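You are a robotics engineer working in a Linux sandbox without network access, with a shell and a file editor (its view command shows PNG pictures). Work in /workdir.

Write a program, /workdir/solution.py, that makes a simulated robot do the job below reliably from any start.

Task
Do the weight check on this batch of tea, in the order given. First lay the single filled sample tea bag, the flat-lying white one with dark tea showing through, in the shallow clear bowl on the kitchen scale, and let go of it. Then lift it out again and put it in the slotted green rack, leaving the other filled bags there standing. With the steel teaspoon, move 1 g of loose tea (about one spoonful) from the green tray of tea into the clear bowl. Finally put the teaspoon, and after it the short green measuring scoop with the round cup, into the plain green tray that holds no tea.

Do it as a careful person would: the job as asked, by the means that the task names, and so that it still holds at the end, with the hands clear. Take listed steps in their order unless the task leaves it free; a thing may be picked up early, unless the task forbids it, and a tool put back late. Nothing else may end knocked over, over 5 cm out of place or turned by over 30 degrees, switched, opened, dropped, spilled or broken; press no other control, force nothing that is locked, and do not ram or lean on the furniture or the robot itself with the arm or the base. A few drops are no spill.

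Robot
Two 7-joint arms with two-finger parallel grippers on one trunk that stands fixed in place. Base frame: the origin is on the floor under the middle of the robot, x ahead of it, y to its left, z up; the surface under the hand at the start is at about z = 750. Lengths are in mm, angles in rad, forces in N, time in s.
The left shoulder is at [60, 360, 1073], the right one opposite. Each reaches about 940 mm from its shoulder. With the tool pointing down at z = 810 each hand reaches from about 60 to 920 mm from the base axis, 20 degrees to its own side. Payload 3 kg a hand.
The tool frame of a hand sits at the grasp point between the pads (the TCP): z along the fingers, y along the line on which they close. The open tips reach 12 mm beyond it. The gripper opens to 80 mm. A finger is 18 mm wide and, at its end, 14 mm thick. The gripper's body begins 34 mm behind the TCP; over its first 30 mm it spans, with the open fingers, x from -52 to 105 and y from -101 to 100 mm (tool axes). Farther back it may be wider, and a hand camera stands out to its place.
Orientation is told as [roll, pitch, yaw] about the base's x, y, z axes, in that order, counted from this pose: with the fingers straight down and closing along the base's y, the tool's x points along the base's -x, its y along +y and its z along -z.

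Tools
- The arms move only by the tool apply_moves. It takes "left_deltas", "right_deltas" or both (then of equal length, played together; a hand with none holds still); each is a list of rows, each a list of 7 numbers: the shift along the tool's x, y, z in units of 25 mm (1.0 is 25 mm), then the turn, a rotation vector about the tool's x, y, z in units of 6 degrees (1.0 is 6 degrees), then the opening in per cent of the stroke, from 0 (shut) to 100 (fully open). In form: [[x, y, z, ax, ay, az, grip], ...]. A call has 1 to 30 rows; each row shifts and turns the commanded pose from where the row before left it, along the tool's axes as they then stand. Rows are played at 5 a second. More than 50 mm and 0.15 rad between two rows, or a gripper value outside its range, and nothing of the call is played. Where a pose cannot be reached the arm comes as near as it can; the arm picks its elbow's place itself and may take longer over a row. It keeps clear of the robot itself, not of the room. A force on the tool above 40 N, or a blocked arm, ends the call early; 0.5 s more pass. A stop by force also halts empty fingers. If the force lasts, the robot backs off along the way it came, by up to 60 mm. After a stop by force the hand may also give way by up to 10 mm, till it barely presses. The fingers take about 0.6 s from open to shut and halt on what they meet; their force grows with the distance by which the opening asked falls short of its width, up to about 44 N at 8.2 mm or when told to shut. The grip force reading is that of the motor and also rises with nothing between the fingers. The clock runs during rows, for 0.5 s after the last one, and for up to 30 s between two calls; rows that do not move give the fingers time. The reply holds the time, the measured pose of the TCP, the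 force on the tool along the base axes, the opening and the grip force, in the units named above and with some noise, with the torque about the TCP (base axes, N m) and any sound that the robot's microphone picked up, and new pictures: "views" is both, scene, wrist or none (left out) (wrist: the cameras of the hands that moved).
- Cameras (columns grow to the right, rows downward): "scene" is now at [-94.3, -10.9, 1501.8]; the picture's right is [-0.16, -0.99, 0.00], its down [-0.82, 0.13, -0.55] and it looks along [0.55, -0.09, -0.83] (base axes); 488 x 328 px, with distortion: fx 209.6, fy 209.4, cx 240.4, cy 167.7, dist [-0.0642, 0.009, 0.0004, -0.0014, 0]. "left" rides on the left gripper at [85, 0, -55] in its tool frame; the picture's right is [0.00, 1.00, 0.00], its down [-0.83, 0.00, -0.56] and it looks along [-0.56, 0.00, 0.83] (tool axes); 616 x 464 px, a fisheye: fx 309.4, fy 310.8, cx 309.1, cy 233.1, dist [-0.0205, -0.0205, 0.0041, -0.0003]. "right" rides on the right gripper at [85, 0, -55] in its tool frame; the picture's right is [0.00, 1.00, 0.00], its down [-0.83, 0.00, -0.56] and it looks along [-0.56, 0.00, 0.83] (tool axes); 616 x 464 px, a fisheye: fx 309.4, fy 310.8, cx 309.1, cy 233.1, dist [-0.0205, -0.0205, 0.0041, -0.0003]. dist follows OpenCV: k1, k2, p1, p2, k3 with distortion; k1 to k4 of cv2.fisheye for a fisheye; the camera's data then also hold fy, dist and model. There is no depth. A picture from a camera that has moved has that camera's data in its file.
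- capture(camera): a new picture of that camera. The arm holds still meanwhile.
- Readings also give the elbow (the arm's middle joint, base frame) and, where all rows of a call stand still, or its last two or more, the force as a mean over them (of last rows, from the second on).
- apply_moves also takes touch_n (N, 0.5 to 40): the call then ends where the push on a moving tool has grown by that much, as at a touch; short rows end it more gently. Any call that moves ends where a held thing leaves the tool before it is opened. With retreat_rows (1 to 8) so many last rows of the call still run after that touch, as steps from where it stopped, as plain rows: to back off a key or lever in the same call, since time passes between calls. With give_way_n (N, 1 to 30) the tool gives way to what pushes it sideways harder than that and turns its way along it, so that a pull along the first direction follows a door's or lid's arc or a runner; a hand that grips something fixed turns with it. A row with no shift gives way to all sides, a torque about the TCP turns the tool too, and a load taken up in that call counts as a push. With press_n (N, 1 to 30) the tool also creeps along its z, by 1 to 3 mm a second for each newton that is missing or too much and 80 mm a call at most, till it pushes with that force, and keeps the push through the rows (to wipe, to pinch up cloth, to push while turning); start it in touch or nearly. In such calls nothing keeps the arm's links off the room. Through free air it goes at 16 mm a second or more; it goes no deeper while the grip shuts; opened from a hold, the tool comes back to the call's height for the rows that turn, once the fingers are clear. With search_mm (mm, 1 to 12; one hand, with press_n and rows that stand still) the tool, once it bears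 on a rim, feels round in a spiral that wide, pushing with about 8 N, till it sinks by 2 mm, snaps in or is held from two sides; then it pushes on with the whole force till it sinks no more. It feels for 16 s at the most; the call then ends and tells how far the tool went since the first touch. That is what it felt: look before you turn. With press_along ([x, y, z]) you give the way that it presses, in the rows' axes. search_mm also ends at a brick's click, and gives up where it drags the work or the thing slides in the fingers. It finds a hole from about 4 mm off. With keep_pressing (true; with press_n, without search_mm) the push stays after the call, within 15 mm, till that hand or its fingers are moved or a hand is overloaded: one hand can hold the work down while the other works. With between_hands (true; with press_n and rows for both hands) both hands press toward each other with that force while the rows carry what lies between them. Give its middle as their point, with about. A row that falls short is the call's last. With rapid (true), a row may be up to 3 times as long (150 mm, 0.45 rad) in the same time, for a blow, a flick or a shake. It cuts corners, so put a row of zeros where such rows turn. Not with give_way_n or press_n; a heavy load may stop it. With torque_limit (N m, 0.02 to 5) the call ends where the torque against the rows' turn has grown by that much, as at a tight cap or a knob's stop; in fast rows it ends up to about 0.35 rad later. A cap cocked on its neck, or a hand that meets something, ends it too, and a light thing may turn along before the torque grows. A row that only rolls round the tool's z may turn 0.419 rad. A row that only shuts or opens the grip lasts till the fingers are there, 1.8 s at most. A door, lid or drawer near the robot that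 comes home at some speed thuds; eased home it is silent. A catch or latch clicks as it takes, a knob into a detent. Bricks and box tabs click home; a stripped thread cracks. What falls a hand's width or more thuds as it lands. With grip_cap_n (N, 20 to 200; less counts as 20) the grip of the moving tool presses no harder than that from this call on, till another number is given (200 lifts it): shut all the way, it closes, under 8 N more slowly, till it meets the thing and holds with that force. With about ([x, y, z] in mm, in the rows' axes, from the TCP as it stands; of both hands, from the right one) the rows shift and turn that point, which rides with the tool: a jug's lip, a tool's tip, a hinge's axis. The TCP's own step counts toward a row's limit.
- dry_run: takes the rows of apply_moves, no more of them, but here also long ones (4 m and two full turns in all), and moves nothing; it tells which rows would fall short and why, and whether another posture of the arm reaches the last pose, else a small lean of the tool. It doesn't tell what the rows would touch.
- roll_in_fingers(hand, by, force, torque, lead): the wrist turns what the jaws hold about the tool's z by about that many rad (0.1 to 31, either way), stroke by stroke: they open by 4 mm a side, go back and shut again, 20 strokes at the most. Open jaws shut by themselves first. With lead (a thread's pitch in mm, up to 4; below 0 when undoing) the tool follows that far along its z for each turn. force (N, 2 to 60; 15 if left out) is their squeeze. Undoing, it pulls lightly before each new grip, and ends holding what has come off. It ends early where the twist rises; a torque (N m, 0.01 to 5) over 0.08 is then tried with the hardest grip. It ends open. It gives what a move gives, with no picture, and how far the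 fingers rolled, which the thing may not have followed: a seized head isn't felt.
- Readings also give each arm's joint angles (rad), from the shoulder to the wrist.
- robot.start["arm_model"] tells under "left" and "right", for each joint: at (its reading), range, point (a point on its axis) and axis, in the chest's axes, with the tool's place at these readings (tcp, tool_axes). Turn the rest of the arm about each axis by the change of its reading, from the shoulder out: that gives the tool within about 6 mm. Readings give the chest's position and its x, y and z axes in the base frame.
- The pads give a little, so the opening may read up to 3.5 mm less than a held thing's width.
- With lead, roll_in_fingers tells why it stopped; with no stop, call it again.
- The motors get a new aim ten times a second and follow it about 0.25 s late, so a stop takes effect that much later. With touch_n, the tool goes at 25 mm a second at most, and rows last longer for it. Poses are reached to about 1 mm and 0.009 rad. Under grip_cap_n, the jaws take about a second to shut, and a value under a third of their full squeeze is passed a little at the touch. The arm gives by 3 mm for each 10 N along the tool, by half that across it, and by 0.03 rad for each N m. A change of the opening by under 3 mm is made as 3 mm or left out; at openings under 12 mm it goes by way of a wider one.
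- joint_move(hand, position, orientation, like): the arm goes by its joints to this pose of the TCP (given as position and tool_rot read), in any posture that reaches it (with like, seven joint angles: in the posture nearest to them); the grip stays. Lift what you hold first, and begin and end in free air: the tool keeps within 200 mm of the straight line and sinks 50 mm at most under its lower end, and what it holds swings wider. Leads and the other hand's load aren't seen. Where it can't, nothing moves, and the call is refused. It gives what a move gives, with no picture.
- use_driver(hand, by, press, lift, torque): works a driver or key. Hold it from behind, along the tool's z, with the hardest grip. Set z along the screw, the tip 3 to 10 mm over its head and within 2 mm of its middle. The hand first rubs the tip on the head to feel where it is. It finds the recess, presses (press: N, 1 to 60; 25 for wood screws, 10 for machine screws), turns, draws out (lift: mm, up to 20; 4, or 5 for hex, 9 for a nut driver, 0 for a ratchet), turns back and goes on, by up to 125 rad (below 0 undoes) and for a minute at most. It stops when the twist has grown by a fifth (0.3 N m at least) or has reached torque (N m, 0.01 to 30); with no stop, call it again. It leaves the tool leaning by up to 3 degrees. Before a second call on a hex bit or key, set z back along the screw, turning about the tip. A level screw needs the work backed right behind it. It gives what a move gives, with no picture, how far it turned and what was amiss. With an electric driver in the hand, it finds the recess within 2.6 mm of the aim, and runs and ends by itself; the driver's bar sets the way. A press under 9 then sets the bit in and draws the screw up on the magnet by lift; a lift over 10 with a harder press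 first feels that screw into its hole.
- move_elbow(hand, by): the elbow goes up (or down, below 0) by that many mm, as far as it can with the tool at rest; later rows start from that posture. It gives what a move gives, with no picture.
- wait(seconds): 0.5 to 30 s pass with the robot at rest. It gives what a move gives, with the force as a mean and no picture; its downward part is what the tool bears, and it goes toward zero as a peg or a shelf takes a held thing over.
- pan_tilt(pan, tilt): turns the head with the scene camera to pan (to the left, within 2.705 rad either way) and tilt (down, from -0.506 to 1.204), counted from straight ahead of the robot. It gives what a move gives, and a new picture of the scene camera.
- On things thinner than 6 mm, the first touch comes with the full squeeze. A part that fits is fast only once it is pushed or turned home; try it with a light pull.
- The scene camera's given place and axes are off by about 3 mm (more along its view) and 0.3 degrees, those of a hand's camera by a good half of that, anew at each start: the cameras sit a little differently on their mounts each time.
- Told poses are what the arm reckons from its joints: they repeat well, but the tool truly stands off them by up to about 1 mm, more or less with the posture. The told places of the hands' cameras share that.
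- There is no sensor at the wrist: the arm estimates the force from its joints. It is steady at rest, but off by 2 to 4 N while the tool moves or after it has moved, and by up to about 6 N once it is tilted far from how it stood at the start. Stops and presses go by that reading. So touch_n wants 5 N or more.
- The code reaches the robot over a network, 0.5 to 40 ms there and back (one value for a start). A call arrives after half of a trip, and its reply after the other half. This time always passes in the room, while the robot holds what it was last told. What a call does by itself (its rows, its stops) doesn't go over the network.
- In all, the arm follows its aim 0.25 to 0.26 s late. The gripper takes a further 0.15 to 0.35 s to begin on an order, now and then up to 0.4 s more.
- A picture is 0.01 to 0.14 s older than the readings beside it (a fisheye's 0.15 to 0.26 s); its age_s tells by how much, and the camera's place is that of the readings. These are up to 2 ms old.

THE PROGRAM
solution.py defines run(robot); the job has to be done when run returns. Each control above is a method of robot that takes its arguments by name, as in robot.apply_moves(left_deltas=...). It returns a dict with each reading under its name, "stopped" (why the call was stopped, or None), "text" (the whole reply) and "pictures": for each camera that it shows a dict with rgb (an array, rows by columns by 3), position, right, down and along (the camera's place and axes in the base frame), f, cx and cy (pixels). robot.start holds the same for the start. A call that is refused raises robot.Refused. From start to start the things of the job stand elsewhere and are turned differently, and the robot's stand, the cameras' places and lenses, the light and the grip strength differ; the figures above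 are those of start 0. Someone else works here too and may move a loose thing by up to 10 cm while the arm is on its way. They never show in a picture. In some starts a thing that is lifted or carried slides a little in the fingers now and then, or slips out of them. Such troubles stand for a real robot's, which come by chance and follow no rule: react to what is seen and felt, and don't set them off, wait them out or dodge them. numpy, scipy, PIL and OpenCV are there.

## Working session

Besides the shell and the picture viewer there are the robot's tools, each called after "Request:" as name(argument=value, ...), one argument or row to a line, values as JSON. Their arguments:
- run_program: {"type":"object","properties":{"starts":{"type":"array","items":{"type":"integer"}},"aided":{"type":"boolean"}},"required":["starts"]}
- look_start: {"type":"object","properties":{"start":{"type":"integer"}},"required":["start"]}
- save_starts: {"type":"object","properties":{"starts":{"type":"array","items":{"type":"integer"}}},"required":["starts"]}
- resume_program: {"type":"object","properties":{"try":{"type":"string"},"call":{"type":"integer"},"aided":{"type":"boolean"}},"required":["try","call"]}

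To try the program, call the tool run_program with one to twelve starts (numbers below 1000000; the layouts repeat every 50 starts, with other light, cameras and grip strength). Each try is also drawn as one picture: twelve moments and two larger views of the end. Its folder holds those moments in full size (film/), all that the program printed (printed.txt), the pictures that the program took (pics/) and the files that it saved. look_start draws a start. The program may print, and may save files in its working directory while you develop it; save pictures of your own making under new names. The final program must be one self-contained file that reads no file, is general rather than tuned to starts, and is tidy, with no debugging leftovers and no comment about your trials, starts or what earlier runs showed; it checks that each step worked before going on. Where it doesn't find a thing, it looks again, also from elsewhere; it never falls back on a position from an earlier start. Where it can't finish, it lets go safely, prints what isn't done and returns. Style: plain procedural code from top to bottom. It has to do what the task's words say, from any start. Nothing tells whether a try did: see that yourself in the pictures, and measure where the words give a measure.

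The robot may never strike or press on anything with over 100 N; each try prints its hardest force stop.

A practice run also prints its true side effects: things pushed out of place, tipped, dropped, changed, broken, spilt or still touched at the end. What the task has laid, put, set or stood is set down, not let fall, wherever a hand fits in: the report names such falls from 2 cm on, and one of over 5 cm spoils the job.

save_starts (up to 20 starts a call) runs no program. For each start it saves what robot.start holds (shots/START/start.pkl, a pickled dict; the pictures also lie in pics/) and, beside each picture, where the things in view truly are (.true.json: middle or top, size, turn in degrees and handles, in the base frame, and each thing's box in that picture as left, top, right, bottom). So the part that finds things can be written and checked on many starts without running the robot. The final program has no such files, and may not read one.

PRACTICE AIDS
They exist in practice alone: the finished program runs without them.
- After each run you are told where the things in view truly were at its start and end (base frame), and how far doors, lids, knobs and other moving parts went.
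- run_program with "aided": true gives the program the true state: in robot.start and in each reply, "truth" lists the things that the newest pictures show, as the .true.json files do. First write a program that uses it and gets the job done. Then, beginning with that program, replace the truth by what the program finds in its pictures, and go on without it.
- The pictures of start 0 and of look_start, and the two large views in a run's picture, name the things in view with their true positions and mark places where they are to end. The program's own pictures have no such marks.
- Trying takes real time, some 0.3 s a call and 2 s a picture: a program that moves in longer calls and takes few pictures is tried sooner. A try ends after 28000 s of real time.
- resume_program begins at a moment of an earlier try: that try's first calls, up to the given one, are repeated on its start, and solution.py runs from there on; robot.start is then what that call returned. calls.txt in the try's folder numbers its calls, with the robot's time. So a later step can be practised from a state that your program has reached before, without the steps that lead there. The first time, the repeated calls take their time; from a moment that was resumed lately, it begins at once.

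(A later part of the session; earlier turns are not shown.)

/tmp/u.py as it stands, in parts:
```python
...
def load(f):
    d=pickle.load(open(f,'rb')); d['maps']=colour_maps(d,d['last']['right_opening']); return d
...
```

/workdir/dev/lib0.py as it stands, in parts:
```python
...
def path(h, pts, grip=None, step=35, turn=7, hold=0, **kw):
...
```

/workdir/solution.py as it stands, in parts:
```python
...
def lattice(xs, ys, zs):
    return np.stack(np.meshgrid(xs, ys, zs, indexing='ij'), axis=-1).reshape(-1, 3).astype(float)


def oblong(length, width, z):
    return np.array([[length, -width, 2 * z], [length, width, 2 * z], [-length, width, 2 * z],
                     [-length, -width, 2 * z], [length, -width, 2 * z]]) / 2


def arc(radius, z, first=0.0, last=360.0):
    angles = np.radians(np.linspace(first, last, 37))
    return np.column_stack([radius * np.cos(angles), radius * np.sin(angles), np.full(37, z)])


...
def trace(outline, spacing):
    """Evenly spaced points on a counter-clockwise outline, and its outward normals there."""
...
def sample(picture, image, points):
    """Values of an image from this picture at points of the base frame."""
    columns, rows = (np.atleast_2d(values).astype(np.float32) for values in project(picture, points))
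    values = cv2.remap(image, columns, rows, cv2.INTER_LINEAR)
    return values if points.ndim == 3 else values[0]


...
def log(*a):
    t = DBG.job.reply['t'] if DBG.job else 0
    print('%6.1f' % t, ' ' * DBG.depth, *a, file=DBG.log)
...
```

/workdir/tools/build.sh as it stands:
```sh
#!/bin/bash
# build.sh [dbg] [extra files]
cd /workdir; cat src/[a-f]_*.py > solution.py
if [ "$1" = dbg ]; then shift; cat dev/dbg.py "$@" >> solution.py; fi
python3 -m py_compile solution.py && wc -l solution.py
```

View /workdir/view/a.png

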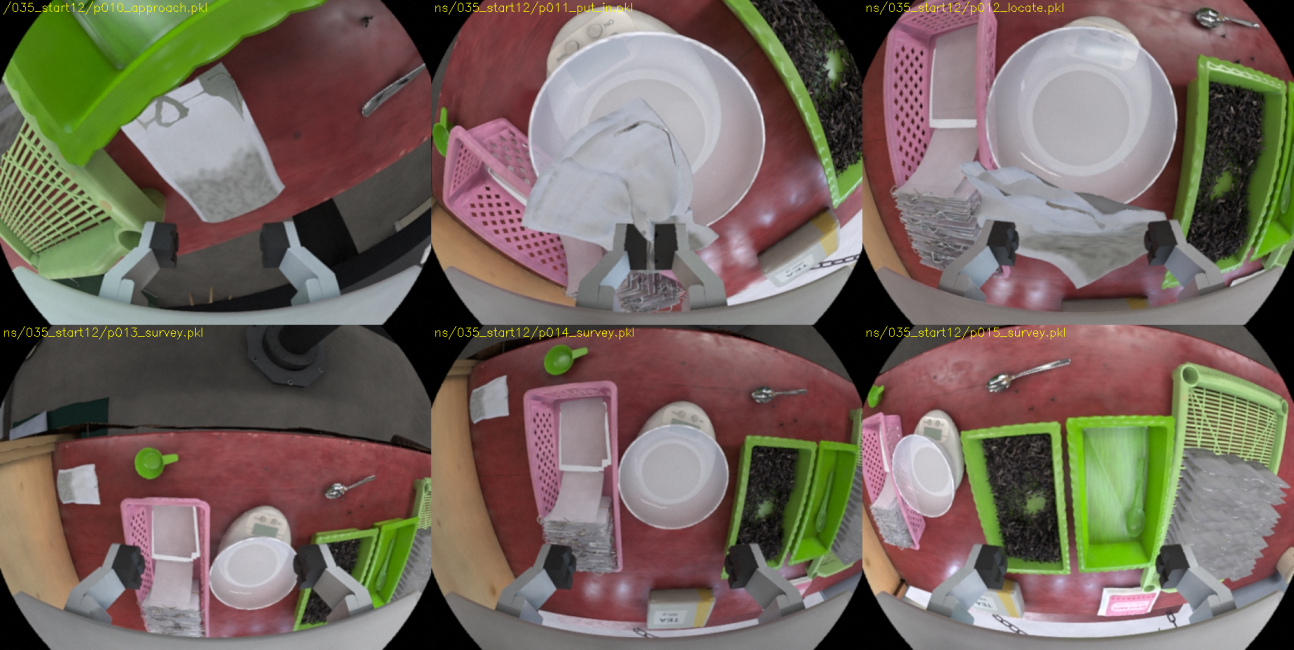

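```bash
cd /workdir; tools/build.sh >/dev/null; cat > /tmp/wb.py <<'EOF'
import sys,pickle,glob,numpy as np
sys.path.insert(0,'/workdir')
from solution import *
seen={}
for d in sorted(glob.glob('/workdir/runs/0[123]*')):
    if glob.glob(d+'/p002_survey.pkl') and glob.glob(d+'/p008*.pkl'): seen[int(d.split('start')[1])]=d
for n,d in sorted(seen.items()):
    p=pickle.load(open(d+'/p002_survey.pkl','rb')); T={t['name']:np.array(t['centre']) for t in p['truth']}
    rgb=cv2.GaussianBlur(p['rgb'].astype(np.float32),(0,0),0.6)+4
    red,blue=np.log(rgb[...,0]/rgb[...,1]),np.log(rgb[...,2]/rgb[...,1]); light=rgb.max(2)
    def at(P): return '%5.2f %5.2f %3.0f'%tuple(np.median(sample(p,m,P)) for m in(red,blue,light))
    b=T['weighing bowl']; k=T['pink basket']
    m=(np.abs(red)<0.25)&(np.abs(blue)<0.25)&(light>110)&(light<250); m[400:]=False
    print('%3d'%n,'bowl',at(arc(65,0)+[b[0],b[1],800]),'| hand %5.2f %5.2f'%(np.median(red[440:460,280:340]),np.median(blue[440:460,280:340])),'| neutral %5.2f %5.2f'%(np.median(red[m]),np.median(blue[m])),'| pink',at(trace(oblong(306,130,0),6)[0]+[k[0],k[1],823]),'| red',at(lattice(range(-200,-160,5),range(-40,60,10),[0])+[b[0],b[1],750]))
EOF
python3 /tmp/wb.py
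```

```text
  0 bowl -0.00  0.05 192 | hand  0.01 -0.01 | neutral  0.02  0.03 | pink  0.32  0.14 201 | red  0.00 -0.02 139
  1 bowl  0.01  0.04 168 | hand -0.00 -0.01 | neutral  0.03  0.03 | pink  0.34  0.12 157 | red  0.43  0.00 133
  2 bowl  0.04  0.03 169 | hand  0.02  0.05 | neutral  0.04  0.02 | pink  0.37  0.10 148 | red  0.41 -0.01 139
  3 bowl  0.04  0.03 179 | hand  0.06 -0.03 | neutral  0.04  0.02 | pink  0.37  0.10 173 | red  0.00  0.00   0Traceback (most recent call last):
  File "/tmp/wb.py", line 12, in <module>
    b=T['weighing bowl']; k=T['pink basket']
                            ~^^^^^^^^^^^^^^^
KeyError: 'pink basket'
```

```bash
cd /workdir && wc -l src/* && cat src/a_head.py src/b_vision.py
```

```text
  216 src/a_head.py
   89 src/b_vision.py
  103 src/c_motion.py
  125 src/d_find.py
  207 src/e_handle.py
  353 src/f_steps.py
 1093 total
"""Weight check of a batch of tea, done with the right arm and its hand camera.

Lengths are in mm and angles in degrees. The pose of a thing is [x, y, z of what it stands on, yaw].
The pose of a hand is [x, y, z of its TCP, yaw, lean, roll].
"""
import itertools
from types import SimpleNamespace

import cv2
import numpy as np
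from scipy.optimize import minimize
from scipy.spatial.transform import Rotation

TABLE = 750.0
DOWN = np.diag([-1.0, 1.0, -1.0])
UP = np.array([0.0, 0.0, 1.0])


class Mishap(Exception):
    """An attempt at a step went wrong."""


# ---------------------------------------------------------------- geometry

def turn(yaw=0.0, pitch=0.0, roll=0.0):
    return Rotation.from_euler('ZYX', [yaw, pitch, roll], degrees=True).as_matrix()


def axes(yaw=0.0, lean=0.0, roll=0.0):
    """Axes of a hand that points down. A positive lean raises its camera."""
    return turn(yaw, lean, roll) @ DOWN


def wrap(angle, period=360.0):
    return (angle + period / 2) % period - period / 2


def ramp(value, low, high):
    return np.clip((value - low) / (high - low), 0.0, 1.0)


def placed(pose, points):
    """Points given in a thing's own axes, in the base frame."""
    return np.asarray(points, float) @ turn(pose[3]).T + pose[:3]


def lattice(xs, ys, zs):
    return np.stack(np.meshgrid(xs, ys, zs, indexing='ij'), axis=-1).reshape(-1, 3).astype(float)


def oblong(length, width, z):
    return np.array([[length, -width, 2 * z], [length, width, 2 * z], [-length, width, 2 * z],
                     [-length, -width, 2 * z], [length, -width, 2 * z]]) / 2


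def arc(radius, z, first=0.0, last=360.0):
    angles = np.radians(np.linspace(first, last, 37))
    return np.column_stack([radius * np.cos(angles), radius * np.sin(angles), np.full(37, z)])


def mirrored(half):
    """Closed outline from its left half, which is listed from the front end to the back end."""
    half = np.array(half, float)
    return np.vstack([half, half[::-1] * [1, -1, 1], half[:1]])


def trace(outline, spacing):
    """Evenly spaced points on a counter-clockwise outline, and its outward normals there."""
    along = np.concatenate([[0], np.cumsum(np.linalg.norm(np.diff(outline, axis=0), axis=1))])
    marks = np.linspace(0, along[-1], int(along[-1] / spacing) + 1)
    ends = np.column_stack([np.interp(marks, along, outline[:, k]) for k in range(3)])
    normals = np.cross(np.diff(ends, axis=0), UP)
    return (ends[1:] + ends[:-1]) / 2, normals / np.linalg.norm(normals, axis=1, keepdims=True)


def edge(colour, outline, spacing, inside, outside, weight=1.0):
    """Part of a shape: the colour is there just inside the outline, and is not there just outside it."""
    points, normals = trace(outline, spacing)
    inner = np.vstack([points - depth * normals for depth in inside])
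    outer = np.vstack([points + depth * normals for depth in outside])
    weights = np.concatenate([np.full(len(inner), 0.5 / len(inner)), np.full(len(outer), -0.5 / len(outer))])
    return colour, np.vstack([inner, outer]), weight * weights


def fill(colour, points, weight):
    """Part of a shape: the colour is there at all these points."""
    return colour, points, np.full(len(points), weight / len(points))


# ---------------------------------------------------------------- what the things look like

SPOON_OUTLINE = mirrored([[69.5, 1.2, 7.5], [68.7, 4.9, 7.3], [65, 8.7, 7], [58.6, 12, 6.8], [51, 14.2, 6.8],
                          [44, 14.6, 7.2], [36.6, 13.4, 8], [30.6, 10.9, 9], [26.4, 7.2, 10.3], [23.6, 3, 11.3],
                          [18, 2.3, 12], [9, 2, 11], [-15, 3, 7], [-45, 4, 2.5], [-66, 4.2, 2], [-70, 2.5, 3]])
UPTURNED_OUTLINE = SPOON_OUTLINE @ [[1, 0, -0.097], [0, 1, 0], [0, 0, -1]] + 15.2 * UP
SCOOP_OUTLINE = np.vstack([[[49, -4.5, 25], [49, 4.5, 25]], arc(25.2, 25, 17, 343), [[49, -4.5, 25]]])
RACK_FRONT = np.array([[40, 151, 41], [-75, 151, 43], [-85, 125, 45], [-85, -125, 45], [-75, -151, 43], [40, -151, 41]])
TRAY = [edge('greenish', oblong(289, 155, 60), 6, (2, 6), (2, 5), 0.5),
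        fill('green', trace(oblong(262, 128, 57), 8)[0], 0.25)]
STAIN = lattice([15, 25, 35], [-20, -10, 0, 10, 20], [12])
TRAY_INSIDE = lattice(np.arange(-100, 101, 10), np.arange(-36, 37, 12), [30])

# For each kind of thing: its parts, and the angle after which it looks the same again.
SHAPES = {
    'tea tray': (TRAY + [fill('dark', TRAY_INSIDE, 0.25)], 180),
    'plain tray': (TRAY + [fill('greenish', TRAY_INSIDE, 0.25)], 180),
    'rack': ([edge('pale', RACK_FRONT, 4, (2, 6, 10), (2, 6, 10))], 360),
    'basket': ([edge('pink', oblong(312, 136, 73), 6, (2, 5), (2, 6))], 180),
    'bowl': ([edge('white', arc(79.5, 70), 4, (2, 6, 12), (2, 6), 0.8),
              fill('white', lattice(np.arange(-45, 46, 15), np.arange(-45, 46, 15), [45]), 0.2)], 1),
    'bag': ([edge('grey', oblong(100, 72, 6), 4, (3, 8, 16), (3, 8), 0.95),
             fill('dim', STAIN, 0.05), fill('dim', STAIN * [-1, 1, 1], -0.05)], 360),
    'bag in bowl': ([edge('dim', oblong(42, 64, 14) + [25, 0, 0], 4, (4, 9, 15), (5, 10))], 360),
    'spoon': ([edge('steel', SPOON_OUTLINE, 2, (1.2, 2.2), (1.5, 4, 7), 0.85),
               fill('steel', lattice(np.arange(34, 61, 4), [-6, -2, 2, 6], [8]), 0.15)], 360),
    'upturned spoon': ([edge('steel', UPTURNED_OUTLINE, 2, (1.2, 2.2), (1.5, 4, 7), 0.85),
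                        fill('steel', lattice(np.arange(34, 61, 4), [-6, -2, 2, 6], [6]), 0.15)], 360),
    'scoop': ([edge('greenish', SCOOP_OUTLINE, 2, (1.5, 4), (1.5, 4, 8), 0.8),
               fill('greenish', lattice(np.arange(28, 47, 3), [-2, 2], [25]), 0.1),
               fill('green', arc(18, 22), 0.1)], 360),
    'fallen scoop': ([edge('greenish', arc(1, 22) * [26, 19, 1], 2, (3, 7, 11), (5, 10, 18, 28), 0.85),
                      fill('green', arc(8, 22), 0.15)], 180),
    'spoon in tray': ([edge('not green', SPOON_OUTLINE, 2, (1.2, 2.2), (1.5, 4, 7))], 360),
    'scoop in tray': ([edge('contour', arc(25.2, 25), 2, (0,), (-6, -4, 4))], 1),
}


# ---------------------------------------------------------------- how much room the things and the hand take

# Rounded boxes (middle x, half length, half width, corner radius, height). A box that is lower than the
# one before it is a hollow in that one.
TRAY_BOXES = [(0, 145, 78, 8, 60), (0, 131, 64, 8, 42), (0, 125, 58, 8, 22)]
BOXES = {
    'tea tray': TRAY_BOXES[:2],
    'plain tray': TRAY_BOXES + [(0, 119, 52, 8, 3)],
    'rack': [(162, 247, 151, 10, 47), (-66, 18, 120, 0, 64), (157, 205, 117, 0, 26), (232, 177, 130, 0, 126)],
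    'basket': [(0, 156, 68, 8, 73), (63, 93, 50, 0, 95)],
    'bowl': [(0, 112, 112, 112, 32), (0, 80, 80, 80, 70), (0, 70, 70, 70, 54), (0, 61, 61, 61, 43),
             (0, 52, 52, 52, 35)],
    'bag': [(0, 50, 36, 0, 17)],
    'spoon': [(-22, 48, 5, 0, 12), (47, 23, 15, 12, 13)],
    'scoop': [(36, 13, 7, 0, 24), (0, 26, 26, 26, 25)],
}
HAND = np.vstack([lattice([-23, 0, 23], np.linspace(-101, 101, 27), [-34]),
                  lattice([-31, 31], np.linspace(-101, 101, 27), [-50, -75, -100]),
                  lattice([-52, -40], [-18, -6, 6, 18], [-46, -84]),
                  lattice([75, 88, 100, 113], [-19, -6, 6, 19], [-52, -85])])
CAMERA = np.array([85.0, 0.0, -55.0])
SHOULDER = np.array([60.0, -360.0, 1073.0])


def ground(things, points, margin=0.0):
    """Height of the table, or of what stands on it, under these points; things count as wider by the margin."""
    top = np.full(points.shape[:-1], TABLE)
    for kind, pose in things.items():
        local = (points - pose[:3]) @ turn(pose[3])
        relief, before = np.full(top.shape, -np.inf), 0
        for middle, length, width, radius, height in BOXES[kind]:
            x, y = np.abs(local[..., 0] - middle) - length + radius, np.abs(local[..., 1]) - width + radius
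            outside = np.hypot(np.maximum(x, 0), np.maximum(y, 0)) + np.minimum(np.maximum(x, y), 0) - radius
            relief[outside < (margin if height > before else -margin)] = height
            before = height
        top = np.maximum(top, pose[2] + relief)
    return top


def without(things, *kinds):
    return {kind: pose for kind, pose in things.items() if kind not in kinds}


def carried(hand, points):
    """Points given in the tool's axes, in the base frame."""
    return np.asarray(points, float) @ axes(*hand[3:]).T + hand[:3]


def finger_points(opening):
    tips = lattice([-9, 0, 9], opening / 2 + np.array([0, 7, 14]), [12, -10])
    knuckles = lattice([-10, 10], [opening / 2 + 26], [-22])
    one = np.vstack([tips, knuckles])
    return np.vstack([one, one * [1, -1, 1]])


def headroom(things, points, margin):
    """How far these points may sink before one of them meets something."""
    return np.min(points[..., 2] - ground(things, points, margin))


def slack(things, hand, opening):
    """How far the hand may sink from this pose."""
    return min(headroom(things, carried(hand, HAND), 5) - 3, headroom(things, carried(hand, finger_points(opening)), 2) + 1)


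def fits(things, hand, opening):
    return within_reach(hand) and slack(things, hand, opening) >= 0


def easy_yaw(hand):
    """The hand's yaw at which the wrist stands in the middle of its range."""
    return 45 + np.degrees(np.arctan2(hand[1] - SHOULDER[1], hand[0] - SHOULDER[0]))


def unwound(hand):
    """The same pose, with its yaw counted the way the wrist can get there."""
    hand = np.array(hand, float)
    hand[3] = easy_yaw(hand) + wrap(hand[3] - easy_yaw(hand))
    return hand


def stretch(hand):
    """Distance from the shoulder to the wrist; the arm is straight at about 720."""
    wrist = (carried(hand, [0, 0, -207]) - SHOULDER) @ axes(*hand[3:])
    return np.hypot(np.hypot(wrist[0], wrist[1]) - 88, wrist[2])


def within_reach(hand):
    return stretch(hand) < 712


# ---------------------------------------------------------------- seeing

def project(picture, points):
    """Columns and rows at which a hand's fisheye camera shows these points."""
    seen = (points - picture['position']) @ np.array([picture['right'], picture['down'], picture['along']]).T
    radius = np.hypot(seen[..., 0], seen[..., 1]) + 1e-9
    angle = np.minimum(np.arctan2(radius, seen[..., 2]), 1.5)
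    scale = angle * np.polyval([*picture['dist'][3::-1], 1.0], angle ** 2) / radius
    return picture['f'] * scale * seen[..., 0] + picture['cx'], picture['fy'] * scale * seen[..., 1] + picture['cy']


def sample(picture, image, points):
    """Values of an image from this picture at points of the base frame."""
    columns, rows = (np.atleast_2d(values).astype(np.float32) for values in project(picture, points))
    values = cv2.remap(image, columns, rows, cv2.INTER_LINEAR)
    return values if points.ndim == 3 else values[0]


def colour_maps(picture, opening):
    """For each colour a map that is +1 where it shows, -1 where it doesn't, and 0 where the hand hides the view."""
    rgb = cv2.GaussianBlur(picture['rgb'].astype(np.float32), (0, 0), 0.6) + 4
    red, blue = np.log(rgb[..., 0] / rgb[..., 1]), np.log(rgb[..., 2] / rgb[..., 1])
    light = rgb.max(axis=2)
    neutral = ramp(np.abs(red), 0.25, 0.1) * ramp(np.abs(blue), 0.3, 0.15)
    shade = cv2.GaussianBlur(np.log(rgb + 20), (0, 0), 0.8)
    slope = np.linalg.norm(np.gradient(shade, axis=(0, 1)), axis=(0, 3))
    maps = {
        'contour': ramp(slope, 0.02, 0.08),
        'red': ramp(red, 0.15, 0.35) * ramp(blue, 0.2, 0.1) * ramp(blue, -0.4, -0.25),
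        'pink': ramp(red, 0.12, 0.3) * ramp(blue, 0.06, 0.16),
        'green': ramp(red, -0.03, -0.17) * ramp(blue, -0.45, -0.65) * ramp(light, 45, 70),
        'greenish': ramp(red, 0.0, -0.1) * ramp(light, 55, 85),
        'pale': ramp(red, 0.05, -0.08) * ramp(blue, -0.12, -0.25) * ramp(blue, -0.8, -0.6),
        'white': neutral * ramp(light, 95, 135),
        'grey': neutral * ramp(light, 65, 95),
        'steel': ramp(red, 0.42, 0.2) * (0.6 + 0.4 * ramp(light, 70, 110)) * ramp(red, -0.3, -0.15),
        'not green': ramp(red, -0.3, -0.1) * ramp(red, 0.42, 0.2),
        'dark': ramp(light, 105, 70),
        'dim': ramp(np.abs(red), 0.3, 0.15) * 3 * np.log(230 / np.clip(light, 90, 230)),
    }
    rows, columns = np.indices(light.shape)
    across, down = (columns - picture['cx']) / picture['f'], (rows - picture['cy']) / picture['fy']
    fingers = (down > 0.24) & (np.abs(across) > np.arctan(opening / 220) - 0.04)
    free = (np.hypot(across, down) < 1.05) & (down < 0.5) & ~fingers
    return {name: ((2 * image - 1) * free).astype(np.float32) for name, image in maps.items()}


def likeness(picture, kind, pose):
    """How well the picture shows this kind of thing at this pose: 1 at the best, 0 for a blank."""
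    return sum(weights @ sample(picture, picture['maps'][colour], placed(pose, points))
               for colour, points, weights in SHAPES[kind][0])


def sharpen(picture, kind, pose):
    """The best pose close to a rough one, and its likeness."""
    def shifted(step):
        return pose + [step[0], step[1], 0, step[2] * (SHAPES[kind][1] > 1)]
    best = minimize(lambda step: -likeness(picture, kind, shifted(step)), np.zeros(3), method='Nelder-Mead',
                    options={'initial_simplex': np.vstack([np.zeros(3), np.diag([2.5, 2.5, 2.0])]) - 0.5,
                             'xatol': 0.1, 'fatol': 1e-4})
    return shifted(best.x), -best.fun


def search(picture, kind, middle, reach, supports):
    """Best pose within reach of the middle for a thing on the table or in one of the supports, and its likeness."""
    cell = 2.5
    parts, period = SHAPES[kind]
    border = int(max(np.linalg.norm(points[:, :2], axis=1).max() for _, points, _ in parts) / cell) + 2
    steps = cell * np.arange(-int(reach / cell) - border, int(reach / cell) + border + 1)
    floor = lattice(middle[0] + steps, middle[1] + steps, [0]).reshape(len(steps), len(steps), 3)
    floor[..., 2] = ground(supports, floor)
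    plans = [cv2.GaussianBlur(sample(picture, picture['maps'][colour], floor + UP * points[:, 2].mean()), (0, 0), 0.6)
             for colour, points, _ in parts]
    floor = floor[border:-border, border:-border]
    found = []
    for yaw in range(0, period, 4):
        total = 0
        for plan, (_, points, weights) in zip(plans, parts):
            kernel = np.zeros((2 * border + 1, 2 * border + 1), np.float32)
            cells = np.rint(points @ turn(yaw).T / cell).astype(int) + border
            np.add.at(kernel, (cells[:, 0], cells[:, 1]), weights)
            total = total + cv2.filter2D(plan, -1, kernel)[border:-border, border:-border]
        total = np.where(floor[..., 2] < TABLE + 50, total, -1)
        at = np.unravel_index(np.argmax(total), total.shape)
        found.append((total[at], np.array([*floor[at], wrap(yaw, period) if period > 1 else 0])))
    found.sort(key=lambda entry: -entry[0])
    return max((sharpen(picture, kind, pose) for _, pose in found[:4]), key=lambda entry: entry[1])
```

```bash
cd /workdir && cat src/c_motion.py src/d_find.py
```

```text
# ---------------------------------------------------------------- moving

def hand_pose(job, side='right'):
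    roll, lean, yaw = np.degrees(job.reply[side + '_tool_rot'])
    hand = np.array([*job.reply[side + '_position'], yaw, lean, roll])
    return unwound(hand) if side == 'right' else hand


def raised(hand, by):
    return hand + [0, 0, by, 0, 0, 0]


def rows_along(start, goals, opening, step, twist):
    rows = []
    for goal in goals:
        change = np.asarray(goal, float) - start
        count = int(max(np.linalg.norm(change[:3]) / step, np.linalg.norm(change[3:]) / twist)) + 1
        poses = np.linspace(start, goal, count + 1)
        for before, after in zip(poses, poses[1:]):
            frame = axes(*before[3:])
            spin = Rotation.from_matrix(frame.T @ axes(*after[3:])).as_rotvec(degrees=True)
            rows.append([*((after - before)[:3] @ frame / 25), *(spin / 6), opening / 0.8])
        start = poses[-1]
    return [[float(value) for value in row] for row in rows]


def move(job, goals, opening=None, step=35, twist=7, rest=0, side='right', **options):
    """Move the hand through these poses and rest there for some rows. Returns why it stopped early, if it did."""
    if opening is not None:
        job.opening[side] = opening
    rows = rows_along(hand_pose(job, side), goals, job.opening[side], step, twist)
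    rows += [[0.0] * 6 + [job.opening[side] / 0.8]] * rest
    for first in range(0, len(rows), 30):
        job.reply = job.robot.apply_moves(**{side + '_deltas': rows[first:first + 30]}, **options)
        if job.reply['stopped']:
            return job.reply['stopped']
    return None


def move_freely(job, goals, side='right', **options):
    """A move that should meet nothing and arrive."""
    stopped = move(job, goals, side=side, **options)
    if stopped:
        raise Mishap(stopped)
    if goals and np.abs(hand_pose(job, side) - goals[-1]).max() > 8:
        raise Mishap('the hand did not get there')


def drawn_in(hand):
    """The pose, shifted toward the shoulder if it is out of reach."""
    toward = (SHOULDER - hand[:3]) * [1, 1, 0]
    return hand if within_reach(hand) else hand + [*toward / np.linalg.norm(toward) * (stretch(hand) - 700), 0, 0, 0]


def travel(job, goal, load=(), **options):
    """Go up, across and down to a pose, keeping the hand and the points of its load clear of everything."""
    start, goal = hand_pose(job), unwound(goal)
    body = np.vstack([HAND, finger_points(job.reply['right_opening']), *load])
    way = np.linspace(start, goal, 25)
    detour = [drawn_in(hand) for hand in way[4:-1:4] if not within_reach(hand)]
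    lacks = [(hand[2], 22 - headroom(job.things, carried(hand, body), 12)) for hand in [*way, *detour]]
    if max(lack for _, lack in lacks) <= 0:
        return move_freely(job, [*detour, goal], **options)
    height = max(z + lack for z, lack in lacks)
    move_freely(job, [raised(hand, max(height - hand[2], 0)) for hand in (start, *detour, goal)] + [goal], **options)


def unwind(job):
    """Bring the arm back to its usual posture, high above the table, if its shoulder has wound up."""
    if abs(job.reply['right_joint angles'][2]) > 1.4:
        hand = hand_pose(job)
        move(job, [raised(hand, 1030 - hand[2])])
        job.reply = job.robot.joint_move(hand='right', position=[600, -200, 1030], orientation=[0, 0, 0],
                                         like=[0.2, 0.3, 0, 1.7, 0, 1.1, 0.2])


def reachable(job, goal):
    rows = rows_along(hand_pose(job), [raised(goal, 80), goal], job.opening['right'], 150, 30)
    return 'fall short' not in job.robot.dry_run(right_deltas=rows)['text']


def cheapest(job, options):
    """Of (cost, hand pose, ...) options, the one with the least cost that the arm can take."""
    for option in sorted(options, key=lambda option: option[0])[:25]:
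        if reachable(job, option[1]):
            return option
    return None


def shifted_camera(picture, shift):
    return {**picture, 'position': picture['position'] + shift @ [picture['right'], picture['down'], picture['along']]}


def look(job):
    """A picture from the right hand, once it has come to rest. The elbow is raised first if it has swung aside."""
    if abs(job.reply['right_joint angles'][2]) > 0.45:
        job.reply = job.robot.move_elbow(hand='right', by=200)
    move(job, [], rest=1)
    picture = job.robot.capture(camera='right')['pictures']['right']
    picture['maps'] = colour_maps(picture, job.reply['right_opening'])
    return shifted_camera(picture, job.camera_shift)


# ---------------------------------------------------------------- finding the things

CONTAINERS = ('tea tray', 'plain tray', 'rack', 'basket', 'bowl')
LOOSE = ('bag', 'spoon', 'scoop')
LEAST_LIKENESS = {'tea tray': 0.55, 'plain tray': 0.6, 'rack': 0.7, 'basket': 0.33, 'bowl': 0.6,
                  'bag': 0.68, 'bag in bowl': 0.45, 'spoon': 0.5, 'spoon in tray': 0.47, 'scoop': 0.75,
                  'scoop in tray': 0.52, 'fallen scoop': 0.8}
LEAST_IN_PASSING = {'tea tray': 0.17, 'plain tray': 0.23, 'rack': 0.3, 'bowl': 0.4}
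# Where a thing looks different: the container, the shape to look for there, and how far from its middle.
LOOKS_INSIDE = {'bag': ('bowl', 'bag in bowl', 18), 'spoon': ('plain tray', 'spoon in tray', 90),
                'scoop': ('plain tray', 'scoop in tray', 110)}
VIEW_HEIGHT = {'tea tray': 320, 'plain tray': 320, 'rack': 280, 'basket': 340, 'bowl': 250,
               'bag': 200, 'spoon': 200, 'scoop': 190}
OVERVIEWS = np.array([[560, -380, 1030, 0, 20, 0], [690, -350, 1030, 0, 10, 0], [690, -30, 1030, 0, 8, 0],
                      [560, -50, 1030, 0, 20, 0], [500, 130, 1030, 0, 12, 0]], float)
OTHER_OVERVIEWS = np.array([[480, 60, 960, 0, 15, 0], [620, 60, 990, 0, 0, 0], [660, -160, 980, 0, 10, 0],
                            [480, -180, 960, 0, 15, 0], [640, -450, 990, 0, 10, 0], [480, -450, 960, 0, 15, 0]], float)


def inside(pose, place, things):
    x, y, _ = (pose[:3] - things[place][:3]) @ turn(things[place][3])
    middle, length, width, _, _ = BOXES[place][2]
    return abs(x - middle) < length and abs(y) < width and pose[2] < TABLE + 46


def lies_in(job, kind, place):
    return inside(job.things[kind], place, job.things)


def spot(job, picture, kind, middle, reach):
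    """Pose of a thing in a picture, and by how much its likeness is above the least that counts."""
    supports = without(job.things, *LOOSE) if kind in LOOSE else {}
    pose, score = search(picture, kind, middle, reach, supports)
    found = [(pose, score - LEAST_LIKENESS[kind])]
    if kind == 'scoop' and found[0][1] <= 0:
        pose, score = search(picture, 'fallen scoop', middle, reach, supports)
        if ground(supports, pose[:3], 8) == TABLE:
            found.append((pose, min(score - LEAST_LIKENESS['fallen scoop'], 0.01)))
    place, shape, spread = LOOKS_INSIDE.get(kind, (None, None, None))
    if place in supports and np.linalg.norm(supports[place][:2] - middle[:2]) < reach:
        pose, score = search(picture, shape, supports[place], spread, supports)
        if inside(pose, place, supports):
            found.append((pose, score - LEAST_LIKENESS[shape]))
    return max(found, key=lambda entry: entry[1])


def survey(job, kinds):
    """Look over the table for these things, from a second round of places if any of them doesn't show."""
    for overviews in (OVERVIEWS, OTHER_OVERVIEWS):
        pictures = []
        for hand in overviews:
            travel(job, hand, opening=80)
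            pictures.append(look(job))
        missing = []
        for kind in kinds:
            pose, surplus = max((spot(job, picture, kind, picture['position'] + [40, 0, 0], 260) for picture in pictures),
                                key=lambda entry: entry[1])
            if surplus > 0:
                job.things[kind] = pose
            else:
                missing.append(kind)
        kinds = missing
        if not kinds:
            return
    raise Mishap('the ' + ' and the '.join(kinds) + ' cannot be found')


def hand_with_camera_at(place, yaw, lean):
    return np.array([*(place - axes(yaw, lean) @ CAMERA), yaw, lean, 0])


def viewpoint(pose, height):
    """A pose within reach from which the camera sees a thing from as straight above as it can."""
    for lean in range(15, -30, -5):
        hand = hand_with_camera_at(pose[:3] + [-height * np.tan(np.radians(22 - lean)), 0, height], 0, lean)
        if within_reach(hand):
            break
    return hand


def locate(job, kind):
    """Measure a thing from close above. If it isn't where it was, search the table for it."""
    for _ in range(4):
        before = job.things[kind]
        travel(job, viewpoint(before, VIEW_HEIGHT[kind]), opening=80)
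        picture = look(job)
        pose, surplus = spot(job, picture, kind, before, 130)
        if surplus <= 0:
            survey(job, [kind])
            continue
        job.things[kind] = pose
        if np.linalg.norm(pose[:2] - before[:2]) < 45:
            return picture
    raise Mishap(f'the {kind} cannot be made out')


def check_in_passing(job, picture, kind):
    """See that a container is still in its place. The hand hides part of it, so it isn't doubted more than twice."""
    before = job.things[kind]
    pose, score = search(picture, kind, before, 110, {})
    still = likeness(picture, kind, before)
    elsewhere = score > still + 0.1 and np.linalg.norm(pose[:2] - before[:2]) > 12
    if (elsewhere or still < LEAST_IN_PASSING[kind]) and job.doubts.count(kind) < 2:
        job.doubts.append(kind)
        raise Mishap(f'the {kind} seems to have been moved')


def calibrate_camera(job):
    """Find how the camera sits on its mount: seen from two sides, the bowl has to show at one and the same place."""
    bowl = job.things['bowl']
    pictures = []
    for yaw in (-90, 90):
        travel(job, hand_with_camera_at(bowl[:3] + UP * 235, yaw, 22))
        pictures.append(look(job))

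    def misfit(guess):
        pose = bowl + [*guess[3:], 0, 0]
        return -sum(likeness(shifted_camera(picture, guess[:3]), 'bowl', pose) for picture in pictures) / 2

    best = minimize(misfit, np.zeros(5), method='Powell', bounds=[(-12, 12)] * 5, options={'xtol': 0.05, 'ftol': 1e-5})
    if -best.fun > LEAST_LIKENESS['bowl']:
        job.camera_shift = job.camera_shift + best.x[:3]
        job.things['bowl'] = bowl + [*best.x[3:], 0, 0]
```

```bash
cd /workdir && cat src/e_handle.py
```

```text
# ---------------------------------------------------------------- picking up and setting down

def grips(offsets, spins, leans, rolls, opening, cap, skew_cost=0.0):
    """Ways to hold a thing, the better ones first in each list. Offset and spin are the hand's, in the thing's axes."""
    return [SimpleNamespace(offset=np.array(offset, float), spin=spin, lean=lean, roll=roll, opening=opening, cap=cap,
                            cost=2 * offsets.index(offset) + 0.25 * abs(lean - leans[0]) + 0.8 * abs(roll)
                            + skew_cost * abs(wrap(spin, 180)))
            for offset, spin, lean, roll in itertools.product(offsets, spins, leans, rolls)]


BAG_PINCHES = [(10, 0, 17), (0, 0, 17), (22, 0, 17), (30, 0, 17), (30, 8, 17), (30, -8, 17), (-12, 0, 17), (-24, 0, 17)]
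BAG_GRIPS = grips(BAG_PINCHES, range(0, 360, 15), (0, -10, 10), (0,), 42, 20)
BAG_GRIPS_FOR_RACK = grips(BAG_PINCHES, (90, -90), (-10, 0, -15), (0,), 42, 20)
SPOON_GRIPS = {side: grips([(-15, 0, 16 + abs(side))], (180,), (20,), (6 * side,), 26, 200) for side in (-1, 0, 1)}
SPOON_GRIP = SPOON_GRIPS[0][0]
SPOON_NECK_GRIPS = [grip for roll, height in ((0, 14), (10, 17), (15, 18), (20, 19.5))
                    for grip in grips([(11, 0, height)], (0, 180), (0, 10), {roll, -roll}, 20, 200)]
SPOON_TURNING_GRIPS = grips([(-35, 0, 22), (-50, 0, 22)], (180, 0), (0, 10), (22, -22), 22, 200)
SPOON_DRAGS = grips([(47, 0, 21), (-55, 0, 21)], range(0, 360, 30), (0, 10, -10, 20, -20, 30), (0,), 0, 200)
SCOOP_SPINS = [half + spin for half in (0, 180) for spin in range(-54, 55, 18)]
SCOOP_GRIPS = grips([(0, 0, 27)], SCOOP_SPINS, (0, -10, 10, -20, 20), (0, 5, -5, 10, -10, 15, -15), 68, 20, 0.05)

# The openings that show that a thing is held, the one that frees it, and the points of it that touch down first.
HELD_OPENING = {'bag': (0.7, 12), 'spoon': (0.6, 12), 'scoop': (10, 58)}
RELEASE_OPENING = {'bag': 32, 'spoon': 18, 'scoop': 59}
UNDERSIDE = {
    'bag': lattice([-5, 20], [-8, 8], [-3]),
    'spoon': np.vstack([SPOON_OUTLINE - [0, 0, 2], [[35, 0, 3], [45, 0, 0], [55, 0, 0.5], [63, 0, 2]]]),
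    'scoop': np.vstack([SCOOP_OUTLINE[::3] - [0, 0, 2], arc(14, 0)[::3]]),
}


def hand_for(pose, grip):
    return unwound([*placed(pose, grip.offset), pose[3] + grip.spin, grip.lean, grip.roll])


def in_tool(grip, points):
    return (np.asarray(points, float) - grip.offset) @ axes(grip.spin, grip.lean, grip.roll)


def awkwardness(things, hand):
    """Cost of a pose for being close to other things, and for the stretch of the arm and the twist of its wrist."""
    closeness = min(max(0, 18 - headroom(things, carried(hand, HAND), 14)), 30)
    twist = abs(hand[3] - easy_yaw(hand))
    return closeness / 2 + max(0, stretch(hand) - 695) / 2 + twist / 60 + max(0, twist - 140) / 3


def choose_grip(job, kind, choices):
    others = without(job.things, kind)
    hands = [(hand_for(job.things[kind], grip), grip) for grip in choices]
    best = cheapest(job, [(grip.cost + awkwardness(others, hand), hand, grip)
                          for hand, grip in hands if fits(others, hand, grip.opening)])
    return best and best[2]


def holding(job):
    return job.held is not None and HELD_OPENING[job.held][0] < job.reply['right_opening'] < HELD_OPENING[job.held][1]


def dangles(job):
    """Whether the bag has slid till only its thin seam is pinched. It then hangs down by its whole length."""
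    return job.held == 'bag' and job.reply['right_opening'] < 1.55


def check_hold(job):
    if not holding(job):
        raise Mishap(f'the {job.held} is not in the fingers')


def agree(pose, other):
    return np.linalg.norm(pose[:2] - other[:2]) < 12 and abs(wrap(pose[3] - other[3])) < 10


def approach(job, kind, choices):
    """Bring the open fingers over a thing and see that it is still there; follow it if it isn't. Returns the grip."""
    unmoved = False
    for _ in range(5):
        grip = choose_grip(job, kind, choices)
        if not grip:
            raise Mishap(f'there is no room to take the {kind}')
        before = job.things[kind]
        travel(job, raised(hand_for(before, grip), 55), opening=grip.opening)
        pose, surplus = spot(job, look(job), kind, before, 120)
        if surplus > -0.1 and agree(pose, before):
            job.things[kind] = before + [*(pose - before)[:3] / 2, wrap(pose[3] - before[3]) / 2]
            return grip
        if unmoved:
            return grip
        if surplus > 0:
            job.things[kind] = pose
        locate(job, kind)
        unmoved = agree(job.things[kind], before)
    raise Mishap(f'the {kind} does not stay in place')


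def reach_for(job, kind, choices):
    """Lower the fingers to a thing. Returns the grip."""
    grip = approach(job, kind, choices)
    hand = hand_for(job.things[kind], grip)
    hand[3] = hand_pose(job)[3] + wrap(hand[3] - hand_pose(job)[3])
    move_freely(job, [raised(hand, 36)])
    deeper = 8 if kind == 'spoon' else 0
    touched = move(job, [raised(hand, 8)], step=5, touch_n=8) or move(job, [raised(hand, -deeper)], step=2, touch_n=6)
    if hand_pose(job)[2] > hand[2] + 6:
        raise Mishap(f'the fingers met something above the {kind}')
    if touched and kind != 'bag' and grip.opening:
        move(job, [raised(hand_pose(job), 1.2)])
    return grip


def lane(job):
    """The x of the bare strip between the table's edge and the containers."""
    return job.things['rack'][0] - 80


def lift(job):
    """Lift the held thing, and take it away from the table's edge as far as there is room."""
    start, body = hand_pose(job), np.vstack([HAND, finger_points(job.reply['right_opening']), job.load])
    for inward in np.linspace(np.clip(lane(job) - job.origin[0], 0, 70), 0, 5):
        low = start + [inward, 0, 18, 0, 0, 0]
        if headroom(job.things, carried(low, body), 12) > 10:
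            break
    move_freely(job, [raised(start, 10), low, raised(low, 42)], step=12)


def pick_up(job, kind, choices):
    grip = reach_for(job, kind, choices)
    move(job, [], opening=0, rest=1, grip_cap_n=grip.cap)
    move(job, [], rest=3)
    job.held, job.grip, job.source, job.origin = kind, grip, hand_pose(job), job.things.pop(kind)
    job.middle, job.load = in_tool(grip, [0, 0, 0]), in_tool(grip, UNDERSIDE[kind])
    job.droop, job.laden, job.fallen = 0.0, False, False
    check_hold(job)
    lift(job)
    check_hold(job)


def carry(job, goal, **options):
    """Travel with the held thing, leaving room for it to pivot in the fingers."""
    load = lattice([-35, 0, 35], [-35, 0, 35], [90]) if dangles(job) else job.load
    travel(job, goal, [load @ turn(0, pivot) for pivot in (-20, 0, 20)], **options)
    check_hold(job)


def carry_round(job, goal):
    """Carry by way of the lane, where a thing that slips does the least harm."""
    start = hand_pose(job)
    bends = [drawn_in(np.array([lane(job), hand[1], TABLE + 90, *hand[3:]])) for hand in (start, goal)]
    for hand in [*bends, goal] if abs(goal[1] - start[1]) > 80 else [goal]:
        if not dangles(job):
            carry(job, hand)
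    if dangles(job):
        raise Mishap('the bag has slid in the fingers')


def pose_of_held(job, hand):
    """Where the held thing will lie if it is let go at this pose of the hand."""
    middle = carried(hand, job.middle)
    return np.array([*middle[:2], ground(without(job.things, *LOOSE), middle), wrap(hand[3] - job.grip.spin)])


def choose_drop(job, place, spots, spins, leans, rolls):
    """The pose that sets the held thing down most nearly flat at one of these spots of a container."""
    container, options = job.things[place], []
    for (rank, spot_in_place), spin, lean, roll in itertools.product(enumerate(spots), spins, leans, rolls):
        target = placed(container, [*spot_in_place, 0])
        hand = unwound([*target, container[3] + spin, lean, roll])
        hand[:2] += (target - carried(hand, job.middle))[:2]
        hand[2] += 1 - headroom(job.things, carried(hand, job.load), 2)
        fall = max(0, -slack(job.things, hand, RELEASE_OPENING[job.held]))
        hand[2] += fall
        if fall < 12 and within_reach(hand):
            options.append((3 * carried(hand, job.middle)[2] + rank + abs(roll) / 3 + awkwardness(job.things, hand), hand))
    best = cheapest(job, options)
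    if not best:
        raise Mishap(f'there is no room for the {job.held} in the {place}')
    return best[1]


def set_down(job, hand):
    """Lower the held thing to this pose or till it touches, let go of it and draw back."""
    carry(job, raised(hand, 14))
    move(job, [hand], step=2.5, touch_n=6)
    job.things[job.held] = pose_of_held(job, hand_pose(job))
    move(job, [], opening=RELEASE_OPENING[job.held], rest=3)
    job.held = None
    move_freely(job, [raised(hand_pose(job), 45)], step=12)


def is_put_in(job, kind, place, choices):
    """Whether a thing is in a container. If it fell there, that only counts where it can't be taken again."""
    locate(job, kind)
    return lies_in(job, kind, place) and not (job.fallen and choose_grip(job, kind, choices))


def put_in(job, place, spots, spins, leans, rolls=(0,)):
    """Set the held thing down in a container, and see that it lies there."""
    kind = job.held
    hand = choose_drop(job, place, spots, spins, leans, rolls)
    carry_round(job, raised(hand, 70))
    check_in_passing(job, look(job), place)
    set_down(job, hand)
    locate(job, kind)
    if not lies_in(job, kind, place):
        raise Mishap(f'the {kind} is not in the {place}')
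```

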